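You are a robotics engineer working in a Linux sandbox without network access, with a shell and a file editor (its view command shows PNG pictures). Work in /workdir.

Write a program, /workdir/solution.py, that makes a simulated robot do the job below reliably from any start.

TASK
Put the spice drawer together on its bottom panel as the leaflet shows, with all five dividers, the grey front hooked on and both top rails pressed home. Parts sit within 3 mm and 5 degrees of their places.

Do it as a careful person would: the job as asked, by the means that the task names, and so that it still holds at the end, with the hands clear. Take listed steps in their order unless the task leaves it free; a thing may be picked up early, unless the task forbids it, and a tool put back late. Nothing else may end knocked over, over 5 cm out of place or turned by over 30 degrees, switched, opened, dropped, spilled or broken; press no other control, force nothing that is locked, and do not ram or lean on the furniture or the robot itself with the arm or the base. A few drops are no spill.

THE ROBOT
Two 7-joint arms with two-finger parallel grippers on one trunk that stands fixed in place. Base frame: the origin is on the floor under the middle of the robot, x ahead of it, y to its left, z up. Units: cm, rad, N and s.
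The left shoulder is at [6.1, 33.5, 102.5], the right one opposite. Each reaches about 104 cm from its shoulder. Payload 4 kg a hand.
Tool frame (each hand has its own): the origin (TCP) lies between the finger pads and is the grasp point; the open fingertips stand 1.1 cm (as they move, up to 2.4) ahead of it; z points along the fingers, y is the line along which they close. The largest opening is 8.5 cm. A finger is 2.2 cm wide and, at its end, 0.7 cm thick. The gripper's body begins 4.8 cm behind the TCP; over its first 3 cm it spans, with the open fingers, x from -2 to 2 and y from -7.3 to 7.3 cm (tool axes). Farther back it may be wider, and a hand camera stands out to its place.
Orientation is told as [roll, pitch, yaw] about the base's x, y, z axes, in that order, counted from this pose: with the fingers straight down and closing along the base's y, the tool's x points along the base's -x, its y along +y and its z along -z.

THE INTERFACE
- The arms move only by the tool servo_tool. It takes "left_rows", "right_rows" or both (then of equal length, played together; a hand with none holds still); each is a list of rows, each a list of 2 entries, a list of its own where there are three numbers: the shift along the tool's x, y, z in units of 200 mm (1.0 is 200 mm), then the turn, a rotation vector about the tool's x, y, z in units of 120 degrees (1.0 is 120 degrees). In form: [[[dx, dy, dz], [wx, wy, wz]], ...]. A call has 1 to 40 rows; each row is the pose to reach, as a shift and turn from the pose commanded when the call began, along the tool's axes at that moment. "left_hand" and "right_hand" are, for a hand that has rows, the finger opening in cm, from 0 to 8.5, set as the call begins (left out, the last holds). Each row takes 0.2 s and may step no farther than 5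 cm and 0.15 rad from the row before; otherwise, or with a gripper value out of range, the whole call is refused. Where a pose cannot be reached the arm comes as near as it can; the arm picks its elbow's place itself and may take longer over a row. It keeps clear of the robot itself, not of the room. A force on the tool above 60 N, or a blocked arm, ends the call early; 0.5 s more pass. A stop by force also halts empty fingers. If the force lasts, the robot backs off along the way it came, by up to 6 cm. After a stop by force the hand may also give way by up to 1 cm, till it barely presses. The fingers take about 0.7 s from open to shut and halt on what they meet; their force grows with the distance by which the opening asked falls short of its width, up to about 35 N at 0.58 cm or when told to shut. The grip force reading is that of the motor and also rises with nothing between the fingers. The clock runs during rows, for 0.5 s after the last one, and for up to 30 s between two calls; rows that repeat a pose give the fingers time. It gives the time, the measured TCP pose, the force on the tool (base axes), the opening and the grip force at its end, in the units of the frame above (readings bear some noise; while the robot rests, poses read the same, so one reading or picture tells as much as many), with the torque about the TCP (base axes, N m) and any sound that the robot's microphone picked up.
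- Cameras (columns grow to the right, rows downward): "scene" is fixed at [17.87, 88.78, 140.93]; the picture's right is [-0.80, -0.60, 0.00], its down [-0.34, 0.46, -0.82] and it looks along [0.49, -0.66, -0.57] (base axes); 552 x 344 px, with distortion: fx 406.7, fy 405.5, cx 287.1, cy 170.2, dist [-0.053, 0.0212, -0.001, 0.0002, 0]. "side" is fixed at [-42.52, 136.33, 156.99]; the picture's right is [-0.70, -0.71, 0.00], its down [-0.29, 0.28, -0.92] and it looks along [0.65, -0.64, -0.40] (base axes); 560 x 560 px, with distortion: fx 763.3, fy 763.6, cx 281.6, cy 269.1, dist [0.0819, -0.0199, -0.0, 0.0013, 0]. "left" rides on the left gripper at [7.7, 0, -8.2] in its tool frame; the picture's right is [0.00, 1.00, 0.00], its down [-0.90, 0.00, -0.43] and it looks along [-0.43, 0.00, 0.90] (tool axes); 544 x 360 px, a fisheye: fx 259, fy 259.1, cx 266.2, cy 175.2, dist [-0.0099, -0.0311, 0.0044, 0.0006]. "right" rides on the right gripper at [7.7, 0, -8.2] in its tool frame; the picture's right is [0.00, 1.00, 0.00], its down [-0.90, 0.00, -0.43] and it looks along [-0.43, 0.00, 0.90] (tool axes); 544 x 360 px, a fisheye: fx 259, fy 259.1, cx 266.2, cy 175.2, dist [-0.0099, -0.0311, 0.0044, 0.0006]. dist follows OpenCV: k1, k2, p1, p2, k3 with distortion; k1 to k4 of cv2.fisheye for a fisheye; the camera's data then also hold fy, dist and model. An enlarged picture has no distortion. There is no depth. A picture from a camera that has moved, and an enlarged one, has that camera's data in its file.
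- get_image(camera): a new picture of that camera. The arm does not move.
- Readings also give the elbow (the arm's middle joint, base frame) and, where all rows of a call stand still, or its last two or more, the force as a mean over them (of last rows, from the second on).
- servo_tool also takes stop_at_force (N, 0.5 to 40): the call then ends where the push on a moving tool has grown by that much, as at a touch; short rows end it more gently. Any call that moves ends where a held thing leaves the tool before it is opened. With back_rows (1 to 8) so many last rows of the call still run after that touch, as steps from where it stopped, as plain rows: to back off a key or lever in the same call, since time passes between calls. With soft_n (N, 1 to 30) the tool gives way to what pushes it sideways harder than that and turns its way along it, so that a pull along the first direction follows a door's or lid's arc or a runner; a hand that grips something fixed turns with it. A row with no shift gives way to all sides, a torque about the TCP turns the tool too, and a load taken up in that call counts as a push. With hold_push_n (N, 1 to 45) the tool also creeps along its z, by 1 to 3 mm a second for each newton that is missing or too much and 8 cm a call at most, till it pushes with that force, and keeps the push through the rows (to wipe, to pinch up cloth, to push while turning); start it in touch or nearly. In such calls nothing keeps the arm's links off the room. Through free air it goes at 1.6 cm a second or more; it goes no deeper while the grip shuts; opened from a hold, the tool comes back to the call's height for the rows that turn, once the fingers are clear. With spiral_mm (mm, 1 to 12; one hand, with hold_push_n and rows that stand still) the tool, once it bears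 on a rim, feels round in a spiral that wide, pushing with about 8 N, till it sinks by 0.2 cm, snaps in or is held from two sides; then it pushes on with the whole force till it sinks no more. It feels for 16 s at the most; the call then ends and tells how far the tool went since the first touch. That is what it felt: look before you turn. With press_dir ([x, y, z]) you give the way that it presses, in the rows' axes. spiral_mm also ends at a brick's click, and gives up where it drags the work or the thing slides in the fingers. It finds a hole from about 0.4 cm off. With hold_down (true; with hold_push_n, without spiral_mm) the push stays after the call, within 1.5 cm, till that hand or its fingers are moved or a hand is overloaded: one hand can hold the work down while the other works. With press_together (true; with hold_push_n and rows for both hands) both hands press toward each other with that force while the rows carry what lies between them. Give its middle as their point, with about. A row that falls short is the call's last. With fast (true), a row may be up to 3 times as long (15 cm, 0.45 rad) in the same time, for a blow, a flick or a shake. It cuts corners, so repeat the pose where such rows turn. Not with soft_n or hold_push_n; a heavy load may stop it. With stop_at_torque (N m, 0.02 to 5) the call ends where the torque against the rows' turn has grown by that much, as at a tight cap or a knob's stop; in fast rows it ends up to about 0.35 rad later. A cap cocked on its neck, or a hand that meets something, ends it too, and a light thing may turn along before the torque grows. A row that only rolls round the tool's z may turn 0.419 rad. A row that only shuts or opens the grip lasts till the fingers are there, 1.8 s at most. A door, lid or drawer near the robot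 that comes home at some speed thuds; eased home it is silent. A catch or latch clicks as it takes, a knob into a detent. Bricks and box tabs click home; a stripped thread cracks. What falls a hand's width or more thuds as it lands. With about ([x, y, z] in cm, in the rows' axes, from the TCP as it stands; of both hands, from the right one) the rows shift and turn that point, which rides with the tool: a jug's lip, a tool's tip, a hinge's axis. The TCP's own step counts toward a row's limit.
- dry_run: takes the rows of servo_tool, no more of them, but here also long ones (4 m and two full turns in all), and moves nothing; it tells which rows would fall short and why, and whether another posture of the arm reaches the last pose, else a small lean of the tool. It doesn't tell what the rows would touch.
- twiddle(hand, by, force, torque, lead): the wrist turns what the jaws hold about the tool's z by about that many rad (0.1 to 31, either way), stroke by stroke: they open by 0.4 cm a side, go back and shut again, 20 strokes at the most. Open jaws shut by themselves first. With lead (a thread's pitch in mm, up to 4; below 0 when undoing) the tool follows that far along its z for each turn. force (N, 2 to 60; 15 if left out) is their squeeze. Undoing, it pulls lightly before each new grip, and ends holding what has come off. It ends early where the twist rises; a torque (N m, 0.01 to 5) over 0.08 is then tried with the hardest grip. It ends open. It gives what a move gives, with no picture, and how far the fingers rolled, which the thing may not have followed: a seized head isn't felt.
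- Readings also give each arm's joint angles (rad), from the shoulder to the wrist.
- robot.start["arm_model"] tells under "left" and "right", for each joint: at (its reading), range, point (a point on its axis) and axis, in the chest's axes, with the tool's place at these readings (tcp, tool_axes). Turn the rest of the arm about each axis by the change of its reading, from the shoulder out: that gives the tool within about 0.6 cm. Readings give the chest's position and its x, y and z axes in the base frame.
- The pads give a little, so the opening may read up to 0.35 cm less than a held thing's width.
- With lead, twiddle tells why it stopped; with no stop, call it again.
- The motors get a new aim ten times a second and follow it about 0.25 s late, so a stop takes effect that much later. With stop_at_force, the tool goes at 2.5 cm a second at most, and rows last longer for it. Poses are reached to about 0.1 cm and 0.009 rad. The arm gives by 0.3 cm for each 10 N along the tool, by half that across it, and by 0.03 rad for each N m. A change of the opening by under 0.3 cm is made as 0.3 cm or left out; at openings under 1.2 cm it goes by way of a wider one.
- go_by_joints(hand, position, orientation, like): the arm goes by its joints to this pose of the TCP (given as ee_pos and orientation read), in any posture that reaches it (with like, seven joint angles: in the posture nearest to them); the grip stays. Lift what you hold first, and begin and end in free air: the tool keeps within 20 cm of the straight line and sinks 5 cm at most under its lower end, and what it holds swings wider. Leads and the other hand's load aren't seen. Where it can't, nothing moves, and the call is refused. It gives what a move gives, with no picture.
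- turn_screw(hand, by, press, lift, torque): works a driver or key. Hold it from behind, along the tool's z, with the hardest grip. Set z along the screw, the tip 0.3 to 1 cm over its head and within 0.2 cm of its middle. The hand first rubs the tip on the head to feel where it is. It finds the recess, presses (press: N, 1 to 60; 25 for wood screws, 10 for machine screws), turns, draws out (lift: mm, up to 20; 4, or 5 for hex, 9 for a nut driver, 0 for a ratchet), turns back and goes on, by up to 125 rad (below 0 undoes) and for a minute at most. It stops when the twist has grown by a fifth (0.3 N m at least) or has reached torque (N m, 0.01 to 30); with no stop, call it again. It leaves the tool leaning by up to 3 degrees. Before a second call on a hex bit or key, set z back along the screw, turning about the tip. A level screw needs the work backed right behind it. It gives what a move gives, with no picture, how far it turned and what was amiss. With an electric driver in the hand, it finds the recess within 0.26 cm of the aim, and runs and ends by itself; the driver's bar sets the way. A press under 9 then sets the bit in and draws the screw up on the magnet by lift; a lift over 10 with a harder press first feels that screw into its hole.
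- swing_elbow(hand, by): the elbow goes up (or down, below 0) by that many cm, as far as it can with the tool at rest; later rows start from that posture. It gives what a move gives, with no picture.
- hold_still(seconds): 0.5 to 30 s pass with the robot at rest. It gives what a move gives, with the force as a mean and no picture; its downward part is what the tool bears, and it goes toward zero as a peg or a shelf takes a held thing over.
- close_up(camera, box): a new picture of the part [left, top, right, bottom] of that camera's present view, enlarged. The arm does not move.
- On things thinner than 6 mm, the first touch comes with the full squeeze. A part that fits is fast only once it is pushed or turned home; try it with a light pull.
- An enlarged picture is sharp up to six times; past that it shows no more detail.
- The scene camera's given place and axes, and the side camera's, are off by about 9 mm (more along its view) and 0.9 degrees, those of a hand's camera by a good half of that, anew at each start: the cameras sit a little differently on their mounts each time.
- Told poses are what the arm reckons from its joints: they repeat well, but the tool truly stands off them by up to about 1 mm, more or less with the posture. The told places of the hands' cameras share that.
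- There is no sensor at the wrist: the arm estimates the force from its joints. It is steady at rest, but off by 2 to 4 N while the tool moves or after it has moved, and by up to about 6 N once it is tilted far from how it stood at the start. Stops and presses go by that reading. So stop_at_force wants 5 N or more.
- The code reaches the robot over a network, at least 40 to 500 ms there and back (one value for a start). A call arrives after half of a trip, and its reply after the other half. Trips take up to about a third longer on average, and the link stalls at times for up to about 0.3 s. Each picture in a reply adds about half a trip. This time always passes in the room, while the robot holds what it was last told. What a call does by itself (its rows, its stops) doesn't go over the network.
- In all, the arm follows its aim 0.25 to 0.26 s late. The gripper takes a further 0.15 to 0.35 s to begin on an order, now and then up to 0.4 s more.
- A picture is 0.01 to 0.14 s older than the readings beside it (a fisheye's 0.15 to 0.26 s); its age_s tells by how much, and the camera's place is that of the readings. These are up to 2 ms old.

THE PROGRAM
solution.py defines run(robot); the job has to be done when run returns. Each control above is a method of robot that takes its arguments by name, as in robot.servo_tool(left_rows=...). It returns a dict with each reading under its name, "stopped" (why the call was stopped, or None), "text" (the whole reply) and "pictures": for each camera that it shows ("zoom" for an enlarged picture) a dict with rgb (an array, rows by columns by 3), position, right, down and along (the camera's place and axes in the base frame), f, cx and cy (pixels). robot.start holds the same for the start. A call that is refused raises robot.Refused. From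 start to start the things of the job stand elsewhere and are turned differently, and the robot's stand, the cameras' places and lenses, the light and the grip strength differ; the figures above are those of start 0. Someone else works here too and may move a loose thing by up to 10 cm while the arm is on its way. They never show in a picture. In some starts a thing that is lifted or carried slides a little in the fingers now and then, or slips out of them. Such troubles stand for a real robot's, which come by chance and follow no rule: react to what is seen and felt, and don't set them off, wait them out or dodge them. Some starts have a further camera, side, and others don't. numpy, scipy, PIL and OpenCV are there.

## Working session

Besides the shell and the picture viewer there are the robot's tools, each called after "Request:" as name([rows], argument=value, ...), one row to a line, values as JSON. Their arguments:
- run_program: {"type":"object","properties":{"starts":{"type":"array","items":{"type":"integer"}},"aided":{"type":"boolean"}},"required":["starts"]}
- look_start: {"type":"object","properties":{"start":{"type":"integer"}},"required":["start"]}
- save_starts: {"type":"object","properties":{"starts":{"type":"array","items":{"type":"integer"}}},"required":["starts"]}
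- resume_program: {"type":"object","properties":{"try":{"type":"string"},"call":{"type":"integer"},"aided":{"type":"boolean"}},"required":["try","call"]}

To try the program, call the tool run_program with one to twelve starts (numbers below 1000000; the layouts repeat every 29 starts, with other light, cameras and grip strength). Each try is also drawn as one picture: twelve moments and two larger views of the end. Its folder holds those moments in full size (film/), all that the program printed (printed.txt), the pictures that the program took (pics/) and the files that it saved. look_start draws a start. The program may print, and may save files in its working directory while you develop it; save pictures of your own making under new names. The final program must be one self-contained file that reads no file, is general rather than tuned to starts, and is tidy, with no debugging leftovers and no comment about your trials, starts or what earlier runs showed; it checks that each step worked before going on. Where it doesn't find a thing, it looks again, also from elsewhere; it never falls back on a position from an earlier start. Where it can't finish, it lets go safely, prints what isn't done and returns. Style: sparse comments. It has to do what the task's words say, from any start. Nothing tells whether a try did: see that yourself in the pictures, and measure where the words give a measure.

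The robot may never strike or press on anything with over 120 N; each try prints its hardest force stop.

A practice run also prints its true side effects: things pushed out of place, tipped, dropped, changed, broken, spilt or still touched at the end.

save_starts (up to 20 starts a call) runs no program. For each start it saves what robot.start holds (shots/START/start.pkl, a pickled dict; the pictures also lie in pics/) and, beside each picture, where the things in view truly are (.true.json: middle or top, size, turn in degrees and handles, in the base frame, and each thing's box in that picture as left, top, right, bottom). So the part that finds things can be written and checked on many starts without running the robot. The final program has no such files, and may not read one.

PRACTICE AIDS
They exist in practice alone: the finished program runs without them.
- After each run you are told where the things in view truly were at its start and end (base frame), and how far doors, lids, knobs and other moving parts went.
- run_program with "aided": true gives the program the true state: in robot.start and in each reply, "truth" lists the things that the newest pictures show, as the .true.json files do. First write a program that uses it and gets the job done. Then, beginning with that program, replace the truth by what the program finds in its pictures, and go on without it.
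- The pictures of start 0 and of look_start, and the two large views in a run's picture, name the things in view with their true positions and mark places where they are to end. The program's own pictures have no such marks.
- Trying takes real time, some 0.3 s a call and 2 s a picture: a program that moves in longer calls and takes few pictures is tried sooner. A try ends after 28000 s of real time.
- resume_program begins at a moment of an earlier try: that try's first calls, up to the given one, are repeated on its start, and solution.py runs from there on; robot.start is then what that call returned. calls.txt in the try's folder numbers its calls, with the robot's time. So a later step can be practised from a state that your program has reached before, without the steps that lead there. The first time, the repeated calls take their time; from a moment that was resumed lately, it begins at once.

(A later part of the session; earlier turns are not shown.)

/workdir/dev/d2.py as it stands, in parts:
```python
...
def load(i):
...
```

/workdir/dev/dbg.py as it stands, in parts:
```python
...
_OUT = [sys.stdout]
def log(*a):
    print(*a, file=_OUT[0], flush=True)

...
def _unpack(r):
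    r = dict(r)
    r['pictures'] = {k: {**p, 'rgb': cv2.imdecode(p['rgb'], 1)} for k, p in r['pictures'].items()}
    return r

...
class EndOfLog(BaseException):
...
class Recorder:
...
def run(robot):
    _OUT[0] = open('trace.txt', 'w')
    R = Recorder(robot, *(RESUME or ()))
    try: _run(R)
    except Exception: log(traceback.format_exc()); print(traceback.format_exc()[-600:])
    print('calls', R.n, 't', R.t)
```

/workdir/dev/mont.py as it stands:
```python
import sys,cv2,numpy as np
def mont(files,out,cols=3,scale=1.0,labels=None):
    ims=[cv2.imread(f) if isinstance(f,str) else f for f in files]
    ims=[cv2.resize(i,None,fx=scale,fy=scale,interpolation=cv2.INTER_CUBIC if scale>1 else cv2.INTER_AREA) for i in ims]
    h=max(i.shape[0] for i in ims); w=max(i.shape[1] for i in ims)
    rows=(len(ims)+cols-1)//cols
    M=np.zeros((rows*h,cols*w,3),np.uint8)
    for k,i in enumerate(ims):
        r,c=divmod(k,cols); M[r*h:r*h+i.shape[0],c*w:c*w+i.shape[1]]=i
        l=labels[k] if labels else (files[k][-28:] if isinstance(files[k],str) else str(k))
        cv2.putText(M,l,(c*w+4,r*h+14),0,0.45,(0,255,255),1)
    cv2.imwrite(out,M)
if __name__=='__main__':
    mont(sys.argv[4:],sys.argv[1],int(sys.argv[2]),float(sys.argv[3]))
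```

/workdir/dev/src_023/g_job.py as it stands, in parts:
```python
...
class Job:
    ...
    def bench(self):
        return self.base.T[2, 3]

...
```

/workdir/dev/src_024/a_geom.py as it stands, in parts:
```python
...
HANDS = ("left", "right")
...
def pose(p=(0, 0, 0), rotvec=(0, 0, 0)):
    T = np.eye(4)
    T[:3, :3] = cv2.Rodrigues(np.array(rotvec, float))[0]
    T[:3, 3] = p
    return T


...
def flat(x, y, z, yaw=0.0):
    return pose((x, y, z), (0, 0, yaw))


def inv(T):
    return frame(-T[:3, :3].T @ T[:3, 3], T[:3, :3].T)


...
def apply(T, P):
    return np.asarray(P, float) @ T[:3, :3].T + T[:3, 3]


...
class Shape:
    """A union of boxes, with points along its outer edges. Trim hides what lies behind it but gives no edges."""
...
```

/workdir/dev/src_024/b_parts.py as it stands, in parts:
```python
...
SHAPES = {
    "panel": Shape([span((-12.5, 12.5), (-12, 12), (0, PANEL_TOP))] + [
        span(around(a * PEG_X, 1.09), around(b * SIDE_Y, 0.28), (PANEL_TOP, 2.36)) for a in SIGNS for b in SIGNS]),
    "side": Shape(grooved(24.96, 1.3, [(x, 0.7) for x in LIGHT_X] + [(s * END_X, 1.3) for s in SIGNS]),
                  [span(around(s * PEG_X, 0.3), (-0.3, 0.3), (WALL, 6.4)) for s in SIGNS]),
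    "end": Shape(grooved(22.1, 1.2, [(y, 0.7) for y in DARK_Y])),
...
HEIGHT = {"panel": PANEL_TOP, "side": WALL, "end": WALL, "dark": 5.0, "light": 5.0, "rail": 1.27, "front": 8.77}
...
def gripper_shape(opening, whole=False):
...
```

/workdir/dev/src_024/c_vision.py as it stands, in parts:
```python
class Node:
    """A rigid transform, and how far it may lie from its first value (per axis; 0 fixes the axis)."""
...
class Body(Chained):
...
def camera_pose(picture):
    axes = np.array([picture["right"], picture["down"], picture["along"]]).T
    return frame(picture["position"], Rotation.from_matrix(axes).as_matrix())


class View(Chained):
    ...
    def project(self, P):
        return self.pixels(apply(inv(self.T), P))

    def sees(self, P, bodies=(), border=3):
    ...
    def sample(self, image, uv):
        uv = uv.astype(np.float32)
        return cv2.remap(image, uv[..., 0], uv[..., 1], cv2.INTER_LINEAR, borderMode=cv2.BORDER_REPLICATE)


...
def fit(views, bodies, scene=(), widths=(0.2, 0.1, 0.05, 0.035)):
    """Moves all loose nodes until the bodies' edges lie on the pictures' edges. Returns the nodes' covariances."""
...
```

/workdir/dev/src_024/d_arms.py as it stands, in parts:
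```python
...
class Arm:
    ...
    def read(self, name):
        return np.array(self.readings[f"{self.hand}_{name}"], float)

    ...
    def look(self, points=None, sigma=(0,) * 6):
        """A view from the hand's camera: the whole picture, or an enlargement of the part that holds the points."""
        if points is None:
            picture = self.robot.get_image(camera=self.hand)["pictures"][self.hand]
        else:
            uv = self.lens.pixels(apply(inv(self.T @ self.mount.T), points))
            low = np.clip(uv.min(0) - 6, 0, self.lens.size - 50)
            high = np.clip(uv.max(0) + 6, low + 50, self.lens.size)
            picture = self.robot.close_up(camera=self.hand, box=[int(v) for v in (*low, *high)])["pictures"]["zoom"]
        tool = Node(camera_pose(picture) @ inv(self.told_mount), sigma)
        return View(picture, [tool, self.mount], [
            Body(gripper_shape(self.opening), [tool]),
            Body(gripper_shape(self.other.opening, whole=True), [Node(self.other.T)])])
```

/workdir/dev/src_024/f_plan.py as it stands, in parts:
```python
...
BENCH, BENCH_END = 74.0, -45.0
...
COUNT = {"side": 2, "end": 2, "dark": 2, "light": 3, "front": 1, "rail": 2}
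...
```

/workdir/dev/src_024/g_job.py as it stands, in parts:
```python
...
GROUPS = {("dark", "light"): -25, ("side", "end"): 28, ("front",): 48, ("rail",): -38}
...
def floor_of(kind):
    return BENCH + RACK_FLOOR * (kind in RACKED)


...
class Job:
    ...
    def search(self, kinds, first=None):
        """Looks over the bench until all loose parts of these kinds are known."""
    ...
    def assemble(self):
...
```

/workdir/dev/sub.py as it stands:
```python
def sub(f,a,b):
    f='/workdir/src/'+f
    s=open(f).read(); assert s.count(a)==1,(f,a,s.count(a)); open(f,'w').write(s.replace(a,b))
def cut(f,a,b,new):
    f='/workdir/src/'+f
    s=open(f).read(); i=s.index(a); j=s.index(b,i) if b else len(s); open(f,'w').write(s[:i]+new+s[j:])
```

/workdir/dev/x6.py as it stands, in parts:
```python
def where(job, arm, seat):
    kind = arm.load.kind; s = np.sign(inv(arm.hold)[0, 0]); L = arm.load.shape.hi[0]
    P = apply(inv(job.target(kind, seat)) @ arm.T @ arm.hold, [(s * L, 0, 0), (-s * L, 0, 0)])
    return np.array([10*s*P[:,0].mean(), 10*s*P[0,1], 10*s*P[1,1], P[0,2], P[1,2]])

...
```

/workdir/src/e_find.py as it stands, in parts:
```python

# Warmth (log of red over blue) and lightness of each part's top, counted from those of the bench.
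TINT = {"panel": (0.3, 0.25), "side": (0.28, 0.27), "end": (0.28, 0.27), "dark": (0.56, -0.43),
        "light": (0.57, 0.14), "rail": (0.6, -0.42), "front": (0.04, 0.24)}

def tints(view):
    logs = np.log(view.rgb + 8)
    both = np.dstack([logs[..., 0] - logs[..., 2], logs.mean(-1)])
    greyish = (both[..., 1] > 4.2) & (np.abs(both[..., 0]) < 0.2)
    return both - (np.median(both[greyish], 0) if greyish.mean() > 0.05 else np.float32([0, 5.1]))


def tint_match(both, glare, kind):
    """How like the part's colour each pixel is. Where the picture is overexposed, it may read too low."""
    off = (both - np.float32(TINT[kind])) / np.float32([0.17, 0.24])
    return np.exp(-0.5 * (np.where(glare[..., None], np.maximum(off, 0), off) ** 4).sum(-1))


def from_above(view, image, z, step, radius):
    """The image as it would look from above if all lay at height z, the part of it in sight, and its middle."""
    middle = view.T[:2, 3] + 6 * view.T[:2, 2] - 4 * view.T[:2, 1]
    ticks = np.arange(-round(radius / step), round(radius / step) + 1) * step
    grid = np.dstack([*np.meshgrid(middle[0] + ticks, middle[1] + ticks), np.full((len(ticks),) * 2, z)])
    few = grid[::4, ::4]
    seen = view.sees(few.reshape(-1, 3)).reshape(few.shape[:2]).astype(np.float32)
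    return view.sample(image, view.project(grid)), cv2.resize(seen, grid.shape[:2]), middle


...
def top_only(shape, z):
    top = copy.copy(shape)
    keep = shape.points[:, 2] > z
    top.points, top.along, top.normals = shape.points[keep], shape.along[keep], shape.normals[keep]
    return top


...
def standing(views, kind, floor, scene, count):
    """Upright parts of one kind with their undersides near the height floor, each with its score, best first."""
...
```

View /workdir/view/m.png

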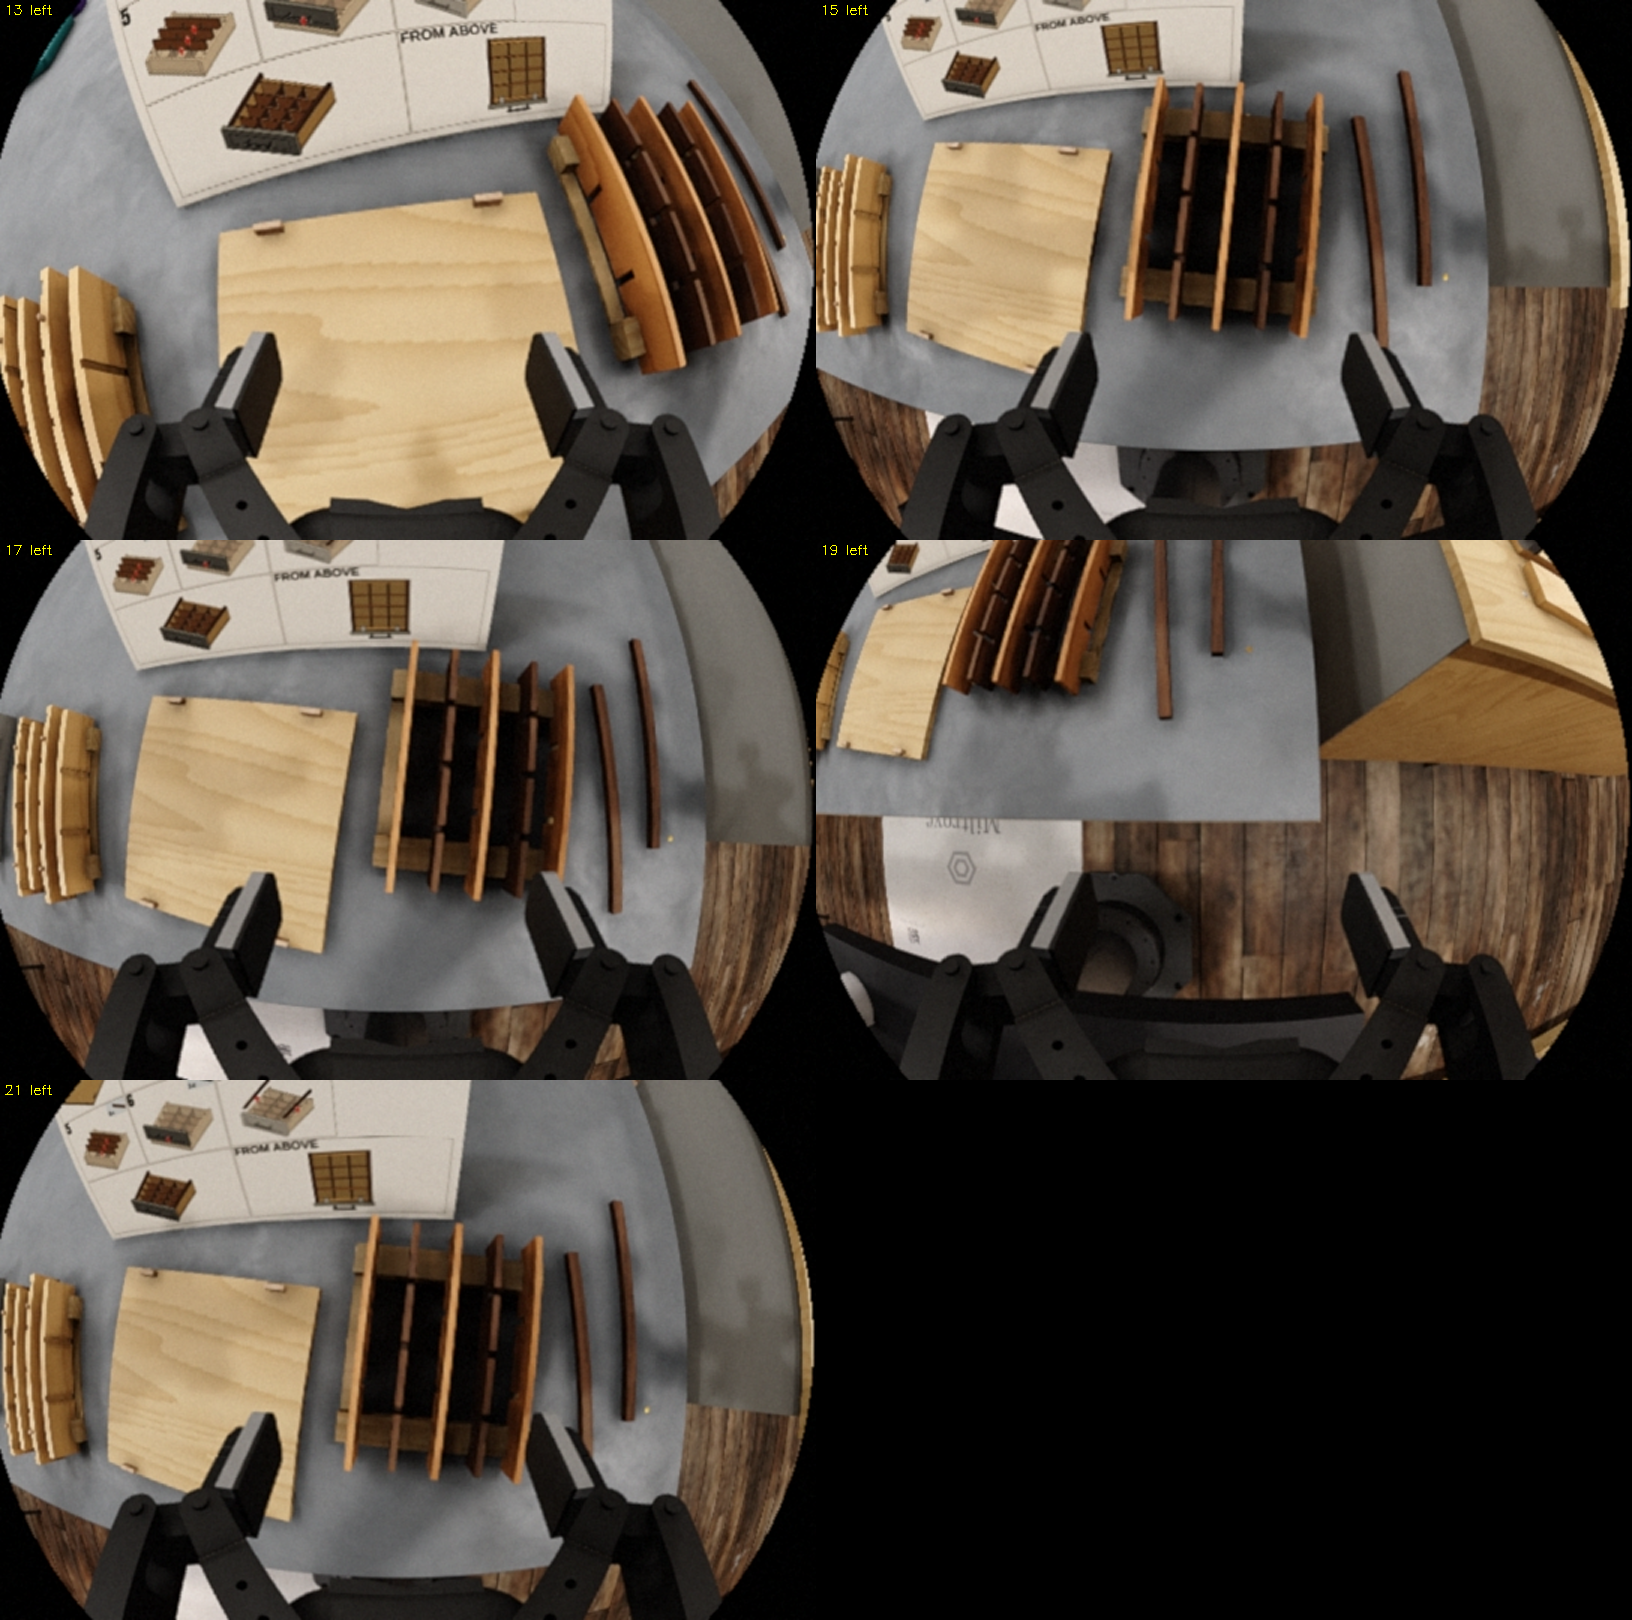

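```bash
cd /workdir && cat dev/replay.py | head -30; cat > dev/t20.py <<'E'
# collects the search views of logged runs with the true parts: /tmp/search.pkl
import glob,pickle,sys
for f in sorted(glob.glob('/workdir/dev/src_024/[a-z]_*.py'))+['/workdir/dev/dbg.py']: exec(compile(open(f).read(),f,'exec'))
_OUT[0]=open('/dev/null','w')
out=[]
for f in sorted(sum((glob.glob(f'/workdir/runs/{a}_start*/log.pkl') for a in sys.argv[1:]),[])):
    R=Recorder(None,f,60,record=False); job=Job(R); got=[]
    vo=job.view_of
    def view_of(*a):
        v=vo(*a)
        if job.arms[0].calibrated: got.append((v.picture,v.T,[(b.shape.boxes,b.T) for b in v.screens],[t for t in R.truth]))
        return v
    job.view_of=view_of
    def stop(): raise EndOfLog('')
    job.make_room=stop
    try: job.assemble()
    except EndOfLog as e: print(f,len(got),e,flush=True)
    out.append(dict(run=f.split('/')[-2],views=got,found=[(b.kind,b.T) for b in job.loose],panel=job.panel.T))
pickle.dump(out,open('/workdir/dev/search.pkl','wb'))
E
python3 dev/t20.py 023 024 025 2>&1 | cut -c1-100
```

```text
# usage: replay.py run_folder [upto] ; replays the log offline with the present sources
import glob,sys
for f in sorted(glob.glob(__import__('os').environ.get('SRC','/workdir/src')+'/[a-z]_*.py'))+['/workdir/dev/dbg.py']: exec(compile(open(f).read(),f,'exec'))
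sys.path.insert(0,'/workdir/dev')
from mont import mont
def overlay(view,bodies,scene=(),up=1,width=0.05):
    im=cv2.resize(view.rgb[:,:,::-1].astype(np.uint8),None,fx=up,fy=up,interpolation=cv2.INTER_CUBIC)
    for e in read_edges([view],bodies,scene,0.25):
        m,w=e.match(width)
        for uv,n,ww in zip(e.uv,e.normal,w):
            t=np.array([n[1],-n[0]])*2.0/up
            a=((uv-t+0.5)*up-0.5)*16; b=((uv+t+0.5)*up-0.5)*16
            cv2.line(im,tuple(map(int,a)),tuple(map(int,b)),(0,255,0) if ww>0.2 else (0,0,255),1,cv2.LINE_AA,4)
    return im
VIEWS={}
_look=Arm.look
def look(self,*a,**k):
    v=_look(self,*a,**k); VIEWS[self.robot.n]=v
    for n in sorted(VIEWS)[:-12]: del VIEWS[n]
    return v
Arm.look=look
def replay(folder,upto=10**9,quiet=False):
    if quiet: _OUT[0]=open('/dev/null','w')
    R=Recorder(None,folder+'/log.pkl',upto,record=False)
    job=Job(R)
    try: job.assemble()
    except (EndOfLog,Trouble) as e: print('ended:',repr(e))
    _OUT[0]=sys.stdout
    return job
if __name__=='__main__' and len(sys.argv)>1 and sys.argv[0].endswith('replay.py'):
Traceback (most recent call last):
  File "/workdir/dev/t20.py", line 16, in <module>
    try: job.assemble()
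         ~~~~~~~~~~~~^^
  File "/workdir/dev/src_024/g_job.py", line 489, in assemble
    self.find_drawer()
    ~~~~~~~~~~~~~~~~^^
  File "/workdir/dev/dbg.py", line 87, in g
    r = f(self, *a, **k)
  File "/workdir/dev/src_024/g_job.py", line 94, in find_drawer
    view = self.view_of(spot, arm)
  File "/workdir/dev/t20.py", line 10, in view_of
    v=vo(*a)
  File "/workdir/dev/dbg.py", line 87, in g
    r = f(self, *a, **k)
  File "/workdir/dev/src_024/g_job.py", line 88, in view_of
    self.park(arm.other)
    ~~~~~~~~~^^^^^^^^^^^
  File "/workdir/dev/src_024/g_job.py", line 64, in park
    self.fly(arm, T)
    ~~~~~~~~^^^^^^^^
  File "/workdir/dev/src_024/g_job.py", line 58, in fly
    arm.travel([up], [over, *poses], grip)
    ~~~~~~~~~~^^^^^^^^^^^^^^^^^^^^^^^^^^^^
  File "/workdir/dev/src_024/d_arms.py", line 219, in travel
    return self.go(*poses, grip=grip)
           ~~~~~~~^^^^^^^^^^^^^^^^^^^
  File "/workdir/dev/src_024/d_arms.py", line 166, in go
    raise Trouble(f"the {self.hand} arm did not arrive ({why})")
Trouble: the right arm did not arrive (None)
```

```bash
cd /workdir && cat > dev/t20.py <<'E'
# collects the search views of logged runs with the true parts: dev/search.pkl
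import glob,pickle,sys,re
for f in sorted(glob.glob('/workdir/dev/src_024/[a-z]_*.py'))+['/workdir/dev/dbg.py']: exec(compile(open(f).read(),f,'exec'))
out=[]
for f in sorted(sum((glob.glob(f'/workdir/runs/{a}_start*/log.pkl') for a in sys.argv[1:]),[])):
    tr=open(f.replace('log.pkl','trace.txt')).read()
    m=re.search(r'calibrate\(left\) -> None \[(.*?)\] panel@\[(.*?)\]/(\S+)',tr)
    if not m or 'make_room' not in tr: continue
    part=tr[m.end():tr.index('make_room')]
    calls=[int(n) for n in re.findall(r'-(\d+)\] view_of',part)]
    L=[]
    with open(f,'rb') as h:
        for _ in range(max(calls)+1): L.append(pickle.load(h))
    class R: start=_unpack(L[0][2])
    rd=dict(R.start); arms=[Arm(R,h,rd) for h in HANDS]; arm=arms[0]
    d=np.array(m[1].split(),float); mount=arm.told_mount@pose(d[:3],d[3:])
    views=[]; truth=[]
    for n in range(1,len(L)):
        r=L[n][2]
        if not isinstance(r,dict): continue
        if L[n][0]!='get_image': rd.update(r)
        if n in calls:
            p=_unpack(r)['pictures']['left']; tool=camera_pose(p)@inv(arm.told_mount)
            views.append((p,tool@mount,[(gripper_shape(8.5).boxes,tool),(gripper_shape(8.5,True).boxes,arms[1].T)]))
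            truth+=[t for t in r.get('truth',[]) if all(t['centre']!=u['centre'] for u in truth)]
    found=[(k,flat(*np.array(p.split(),float),math.radians(float(y)))) for k,p,y in re.findall(r'(side|end|dark|light|front)@\[(.*?)\]/(-?[\d.]+)',' '.join(l for l in part.splitlines() if l.startswith('  found')))]
    out.append(dict(run=f.split('/')[-2],views=views,found=found,truth=truth,panel=flat(*np.array(m[2].split(),float),math.radians(float(m[3])))))
    print(out[-1]['run'],len(views),len(found),len(truth),end='; ')
pickle.dump(out,open('/workdir/dev/search.pkl','wb'))
E
python3 dev/t20.py 016 017 023 024 025 2>&1 | tail -5
```

```text
016_start100 3 10 20; 016_start101 3 10 20; 016_start102 4 10 18; 016_start103 4 10 19; 016_start104 3 10 19; 016_start105 4 10 20; 016_start106 3 10 20; 016_start107 3 10 20; 016_start109 4 10 19; 016_start110 3 10 20; 016_start111 3 10 20; 017_start100 3 10 20; 017_start101 4 10 21; 017_start102 4 10 18; 017_start106 3 10 20; 017_start107 3 10 20; 017_start108 4 10 19; 017_start111 3 10 19; 017_start112 3 10 20; 017_start113 3 10 19; 017_start114 3 10 19; 017_start115 3 10 20; Traceback (most recent call last):
  File "/workdir/dev/t20.py", line 23, in <module>
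    p=_unpack(r)['pictures']['left']; tool=camera_pose(p)@inv(arm.told_mount)
      ~~~~~~~~~~~~~~~~~~~~~~^^^^^^^^
KeyError: 'left'
```

```bash
cd /workdir && sed -i "s/        if n in calls:/        if n in calls and 'left' in r['pictures']:/" dev/t20.py && python3 dev/t20.py 016 017 023 024 025 2>&1 | tail -5 | sed 's/_start/_/g'; cat > dev/t21.py <<'E'
import glob,pickle,sys
for f in sorted(glob.glob('/workdir/src/[a-z]_*.py')): exec(compile(open(f).read(),f,'exec'))
np.set_printoptions(precision=2,suppress=True,linewidth=200)
S=pickle.load(open('/workdir/dev/search.pkl','rb'))
KK={'drawer side': 'side', 'drawer end': 'end', 'dark divider': 'dark', 'light divider': 'light', 'walnut top rail': 'rail', 'grey shaker front': 'front'}
def mk(v):
    p,T,scr=v; return View(p,[Node(T)],[Body(Shape([],list(b)),[Node(X)]) for b,X in scr])
def parts(s):
    out=[] if s['truth'] else list(s['found'])
    for t in s['truth']:
        k=KK.get(t['name'])
        if k and k!='front' and not any(np.hypot(*(T[:2,3]-t['centre'][:2]))<1 for _,T in out): out.append((k,flat(*t['centre'][:2],floor_of(k),math.radians(t['yaw']+90))))
    return out+[f for f in s['found'] if f[0]=='front' and s['truth']]
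if sys.argv[0].endswith('t21.py'):
  rows=collections.defaultdict(list)
  for s in S:
    for v in s['views'][:5]:
        view=mk(v); both=tints(view)
        for k,T in parts(s):
            P=apply(T,[(x,0,HEIGHT[k]) for x in np.linspace(-9,9,19)])
            if np.linalg.norm(view.T[:2,3]-T[:2,3])>17 or view.sees(P).mean()<0.8: continue
            b=Body(top_only(SHAPES[k],HEIGHT[k]-0.8),[Node(T,(0.2,0.2,0,0,0,0.01))]); fit([view],[b])
            P=apply(b.T,[(x,0,HEIGHT[k]) for x in np.linspace(-9,9,19)])
            uv=view.project(P)[None]
            rows[k].append((*np.median(view.sample(both,uv)[0],0),np.median(view.sample(view.rgb,uv)[0,:,0]),s['run']))
  for k,r in rows.items():
    a=np.array([x[:3] for x in r]); ok=a[:,2]<246
    print(k,len(a),TINT[k],'warm',np.percentile(a[ok,0],[0,2,10,50,90,98,100]),'light',np.percentile(a[ok,1],[0,2,10,50,90,98,100]),[x[3] for x in sorted(r,key=lambda x:x[1])[:3]])
E
python3 dev/t21.py
```

```text
016_100 3 10 20; 016_101 3 10 20; 016_102 4 10 18; 016_103 4 10 19; 016_104 3 10 19; 016_105 4 10 20; 016_106 3 10 20; 016_107 3 10 20; 016_109 4 10 19; 016_110 3 10 20; 016_111 3 10 20; 017_100 3 10 20; 017_101 4 10 21; 017_102 4 10 18; 017_106 3 10 20; 017_107 3 10 20; 017_108 4 10 19; 017_111 3 10 19; 017_112 3 10 20; 017_113 3 10 19; 017_114 3 10 19; 017_115 3 10 20; 017_116 3 10 18; 023_101 3 10 20; 023_106 3 10 20; 023_112 3 10 20; 023_114 3 10 19; 023_117 3 10 20; 023_118 6 10 19; 023_119 4 10 20; 023_120 4 10 20; 023_121 3 10 20; 023_122 3 10 20; 023_123 3 10 19; 023_124 3 10 20; 024_0 3 10 19; 024_1 3 10 19; 024_11 4 10 19; 024_13 4 10 19; 024_2 3 10 19; 024_20 7 10 19; 024_23 3 10 19; 024_26 3 10 18; 024_3 4 10 19; 024_5 3 10 19; 024_8 13 10 21; 024_9 4 10 18; 025_125 4 10 0; 025_126 3 10 0; 025_127 5 10 0; 025_128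 6 10 0; 025_129 3 10 0; 025_130 3 10 0; 025_131 3 10 0; 025_132 3 10 0; 025_133 3 10 0; 025_134 5 10 0; 025_135 3 10 0; 025_136 3 10 0; dark 167 (0.56, -0.43) warm [0.46 0.5  0.54 0.62 0.67 0.71 0.77] light [-0.86 -0.78 -0.58 -0.41 -0.33 -0.27 -0.23] ['024_start8', '024_start20', '024_start20']
light 246 (0.57, 0.14) warm [0.38 0.43 0.53 0.62 0.69 0.78 0.83] light [-0.09 -0.04  0.06  0.17  0.24  0.27  0.28] ['024_start20', '024_start20', '024_start8']
rail 40 (0.6, -0.42) warm [0.51 0.53 0.56 0.65 0.78 0.81 0.82] light [-0.76 -0.72 -0.66 -0.38 -0.3  -0.27 -0.27] ['024_start2', '024_start8', '024_start8']
side 149 (0.28, 0.27) warm [0.17 0.22 0.28 0.36 0.43 0.46 0.47] light [0.16 0.18 0.22 0.29 0.34 0.37 0.38] ['023_start118', '023_start118', '025_start136']
end 119 (0.28, 0.27) warm [0.18 0.23 0.28 0.4  0.45 0.48 0.51] light [0.13 0.14 0.2  0.27 0.34 0.37 0.39] ['023_start118', '016_start100', '017_start100']
front 58 (0.04, 0.24) warm [0.   0.01 0.01 0.05 0.07 0.08 0.08] light [0.15 0.15 0.2  0.27 0.37 0.38 0.43] ['017_start100', '016_start100', '025_start130']
```

```bash
cd /workdir && cat > dev/t22.py <<'E'
import sys,os
half=int(sys.argv[1]); old=len(sys.argv)>2; sys.argv=['x']
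exec(open('/workdir/dev/t21.py').read().replace("/workdir/src/","/workdir/dev/src_024/" if old else "/workdir/src/"))
cv2.setNumThreads(1)
res=[]
for s in S[half::2]:
    if s['run'][:3]=='016' and any(x['run'][3:]==s['run'][3:] and x is not s for x in S): continue
    P=parts(s); panel=Body(SHAPES['panel'],[Node(s['panel'])],'panel')
    for vi,v in enumerate(s['views'][:6]):
        view=mk(v)
        near={k for k,T in P if abs(T[1,3]-view.T[1,3])<(13 if k!='rail' else 22)}
        for kinds in GROUPS:
            if not near&set(kinds) and vi>2: continue
            if not any(abs(T[1,3]-view.T[1,3])<40 for k,T in P if k in kinds): continue
            for kind in kinds:
                c=standing([view],kind,floor_of(kind),[panel],COUNT[kind]+3)
                isit=lambda b,T: abs(apply(inv(T),b.T[:3,3])*[1,2,0]).max()<1.2
                for k,T in P:
                    if k==kind and abs(T[1,3]-view.T[1,3])<(13 if k!='rail' else 22) and view.sees(apply(T,[(x,0,HEIGHT[k]) for x in np.linspace(-11,11,19)])).mean()>0.9:
                        res.append(('true',kind,max([sc for sc,b in c if isit(b,T)],default=0),s['run'],vi))
                for sc,b in c:
                    if sc>0.8 and b.T[1,3]>BENCH_END and not any(k==kind and isit(b,T) for k,T in P):
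                        on=[k for k,T in P if abs(apply(inv(T),b.T[:3,3])[1])<0.8]
                        res.append(('false',kind,sc,s['run'],vi,on,b.T[:2,3]))
pickle.dump(res,open(f'/tmp/res{half}{"old"*old}.pkl','wb'))
E
cat > dev/t23.py <<'E'
import pickle,sys,numpy as np
res=sum((pickle.load(open(f'/tmp/res{h}{sys.argv[1] if len(sys.argv)>1 else ""}.pkl','rb')) for h in (0,1)),[])
for k in ('dark','light','side','end','front','rail'):
    t=np.array([r[2] for r in res if r[:2]==('true',k)])
    print(k,len(t),'missed',(t==0).sum(),'<.84',((t>0)&(t<.84)).sum(),'<.9',((t>=.84)&(t<.9)).sum(),[(r[3][2:],r[4]) for r in res if r[:2]==('true',k) and r[2]==0][:6])
    print('    false',[(round(r[2],2),r[3][2:].replace('start',''),r[5]) for r in sorted([r for r in res if r[:2]==('false',k)],key=lambda r:-r[2])[:8]], sum(r[:2]==('false',k) and r[2]>.84 for r in res))
E
python3 - <<'E'
exec(open('/workdir/dev/sub.py').read())
cut('e_find.py','# Warmth (log','def tints','''# Ranges of the warmth (log of red over blue) and of the lightness of each part's top, counted from those of the bench.
MAPLE, WALNUT = ((0.17, 0.5), (0.0, 0.45)), ((0.45, 0.85), (-1.0, -0.22))
TINT = {"panel": MAPLE, "side": MAPLE, "end": MAPLE, "dark": WALNUT, "rail": WALNUT,
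        "light": ((0.44, 0.88), (-0.18, 0.35)), "front": ((-0.06, 0.14), (0.1, 0.48))}


''')
cut('e_find.py','    off = (both - np.float32(TINT','def from_above','''    low, high = np.float32(TINT[kind]).T
    off = (both - np.clip(both, low, high)) / np.float32([0.05, 0.08])
    return np.exp(-0.5 * (np.where(glare[..., None], np.maximum(off, 0), off) ** 2).sum(-1))


''')
E
export OPENBLAS_NUM_THREADS=1; (python3 dev/t22.py 0 old; python3 dev/t22.py 0) & (python3 dev/t22.py 1 old; python3 dev/t22.py 1); wait; python3 dev/t23.py old; python3 dev/t23.py
```

```text
dark 152 missed 18 <.84 0 <.9 0 [('7_start108', 0), ('3_start118', 3), ('4_start20', 0), ('4_start20', 1), ('4_start20', 1), ('4_start20', 2)]
    false [(0.94, '4_8', ['dark']), (0.91, '4_13', ['dark']), (0.85, '3_118', ['dark']), (0.84, '3_120', ['dark'])] 3
light 211 missed 6 <.84 1 <.9 14 [('3_start118', 0), ('5_start128', 0), ('5_start128', 2), ('4_start8', 0), ('4_start8', 4), ('4_start8', 5)]
    false [(0.88, '3_120', ['light']), (0.86, '5_130', ['light']), (0.84, '7_102', ['light']), (0.84, '4_20', ['light']), (0.84, '4_20', ['light']), (0.83, '4_8', ['light']), (0.83, '6_103', ['light']), (0.83, '4_3', ['light'])] 3
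side 110 missed 2 <.84 1 <.9 0 [('5_start127', 2), ('5_start127', 3)]
    false [] 0
end 108 missed 2 <.84 0 <.9 0 [('5_start127', 1), ('5_start127', 2)]
    false [(0.91, '3_101', []), (0.88, '6_104', []), (0.87, '4_1', []), (0.84, '7_114', ['side']), (0.83, '4_2', []), (0.83, '3_114', ['side']), (0.82, '7_112', []), (0.82, '7_113', ['side'])] 3
front 46 missed 0 <.84 0 <.9 0 []
    false [] 0
rail 73 missed 1 <.84 1 <.9 1 [('4_start2', 0)]
    false [(0.97, '7_113', []), (0.89, '4_11', ['rail']), (0.87, '6_105', ['rail']), (0.87, '3_118', ['rail']), (0.87, '7_114', ['rail']), (0.87, '3_114', ['rail']), (0.86, '4_13', ['rail']), (0.85, '4_2', ['rail'])] 10
dark 152 missed 5 <.84 0 <.9 0 [('4_start20', 3), ('4_start20', 3), ('4_start9', 0), ('5_start134', 1), ('5_start125', 0)]
    false [(0.81, '3_118', ['dark'])] 0
light 211 missed 0 <.84 2 <.9 14 []
    false [(0.86, '6_103', []), (0.84, '7_102', ['light']), (0.84, '3_118', ['end']), (0.84, '4_20', ['light']), (0.84, '5_135', []), (0.84, '4_20', ['light']), (0.83, '6_104', ['light']), (0.83, '4_8', ['light'])] 3
side 110 missed 0 <.84 0 <.9 0 []
    false [] 0
end 108 missed 0 <.84 0 <.9 0 []
    false [(0.91, '3_101', []), (0.87, '6_104', []), (0.87, '4_1', []), (0.84, '7_114', ['side']), (0.83, '4_2', []), (0.83, '3_114', ['side']), (0.82, '7_112', []), (0.82, '7_113', ['side'])] 3
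front 46 missed 0 <.84 0 <.9 0 []
    false [] 0
rail 73 missed 0 <.84 1 <.9 1 []
    false [(0.97, '7_113', []), (0.87, '6_105', ['rail']), (0.85, '3_123', ['rail']), (0.84, '4_11', ['rail']), (0.83, '4_13', ['rail']), (0.81, '4_20', ['rail']), (0.81, '4_5', ['rail']), (0.81, '3_118', ['rail'])] 4
```

```bash
cd /workdir && cat > /tmp/a.py <<'E'
import sys; sys.argv=['x']
exec(open('/workdir/dev/t21.py').read())
res=sum((pickle.load(open(f'/tmp/res{h}.pkl','rb')) for h in (0,1)),[])
ims=[]
for r in [r for r in res if (r[0]=='true' and r[2]==0) or (r[0]=='false' and r[2]>0.86 and not r[5])]:
    s=next(x for x in S if x['run']==r[3]); view=mk(s['views'][r[4]]); print(r, view.T[:3,3], s['panel'][:3,3])
    im=view.rgb[:,:,::-1].astype(np.uint8).copy()
    if r[0]=='false': cv2.circle(im,tuple(view.project(np.r_[r[6],floor_of(r[1])+HEIGHT[r[1]]]).astype(int)),8,(0,0,255),2)
    else:
        for k,T in parts(s):
            if k==r[1]:
                uv=view.project(apply(T,[(x,0,HEIGHT[k]) for x in np.linspace(-9,9,19)]))[None]; print('   ',T[:2,3],np.median(view.sample(tints(view),uv)[0],0))
    cv2.putText(im,r[3][2:]+' '+r[1],(5,18),0,0.6,(0,255,255),2); ims.append(im)
ims+=[ims[0]*0]*(-len(ims)%3); cv2.imwrite('/workdir/view/m.png',np.vstack([np.hstack(ims[r:r+3]) for r in range(0,len(ims),3)]))
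E
python3 /tmp/a.py
```

```text
('false', 'end', 0.8709215680740963, '016_start104', 2, [], array([63.94, 99.49])) [ 62.04  62.36 111.04] [65.49 14.66 74.14]
('false', 'end', 0.8672856189983954, '024_start1', 2, [], array([ 63.43, 104.57])) [ 60.75  67.85 111.23] [64.22 19.56 74.  ]
('true', 'dark', 0, '024_start20', 3) [ 45.99 -14.47 109.7 ] [58.89  8.2  74.  ]
    [ 58.9 -12.1] [ 0.63 -0.6 ]
    [ 58.7 -19.5] [ 0.66 -0.75]
('true', 'dark', 0, '024_start20', 3) [ 45.99 -14.47 109.7 ] [58.89  8.2  74.  ]
    [ 58.9 -12.1] [ 0.63 -0.6 ]
    [ 58.7 -19.5] [ 0.66 -0.75]
('true', 'dark', 0, '024_start9', 0) [ 57.36   1.99 110.57] [60.15 27.17 74.  ]
    [62.2  4.9] [ 0.67 -0.46]
    [61.9 -2.5] [ 0.63 -0.52]
('true', 'dark', 0, '025_start134', 1) [ 62.32  -7.07 111.24] [70.85 24.9  74.  ]
    [67.87 -3.25] [ 0.66 -0.32]
    [67.83  4.26] [ 0.65 -0.26]
('false', 'light', 0.8645946046522217, '016_start103', 0, [], array([ 63.73, -36.98])) [ 63.18  -3.5  111.19] [66.69 22.15 74.1 ]
('false', 'rail', 0.9670254150460416, '017_start113', 0, [], array([91.51, 18.56])) [ 54.59   4.8  111.19] [57.88 29.86 74.  ]
('false', 'end', 0.9061724935378773, '023_start101', 2, [], array([63.52, 99.18])) [ 62.91  62.08 110.29] [65.92 14.9  74.06]
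('true', 'dark', 0, '025_start125', 0) [ 56.98   2.34 110.34] [60.1 27.1 74. ]
    [61.9  -2.56] [ 0.66 -0.56]
    [62.22  4.83] [ 0.67 -0.49]
```

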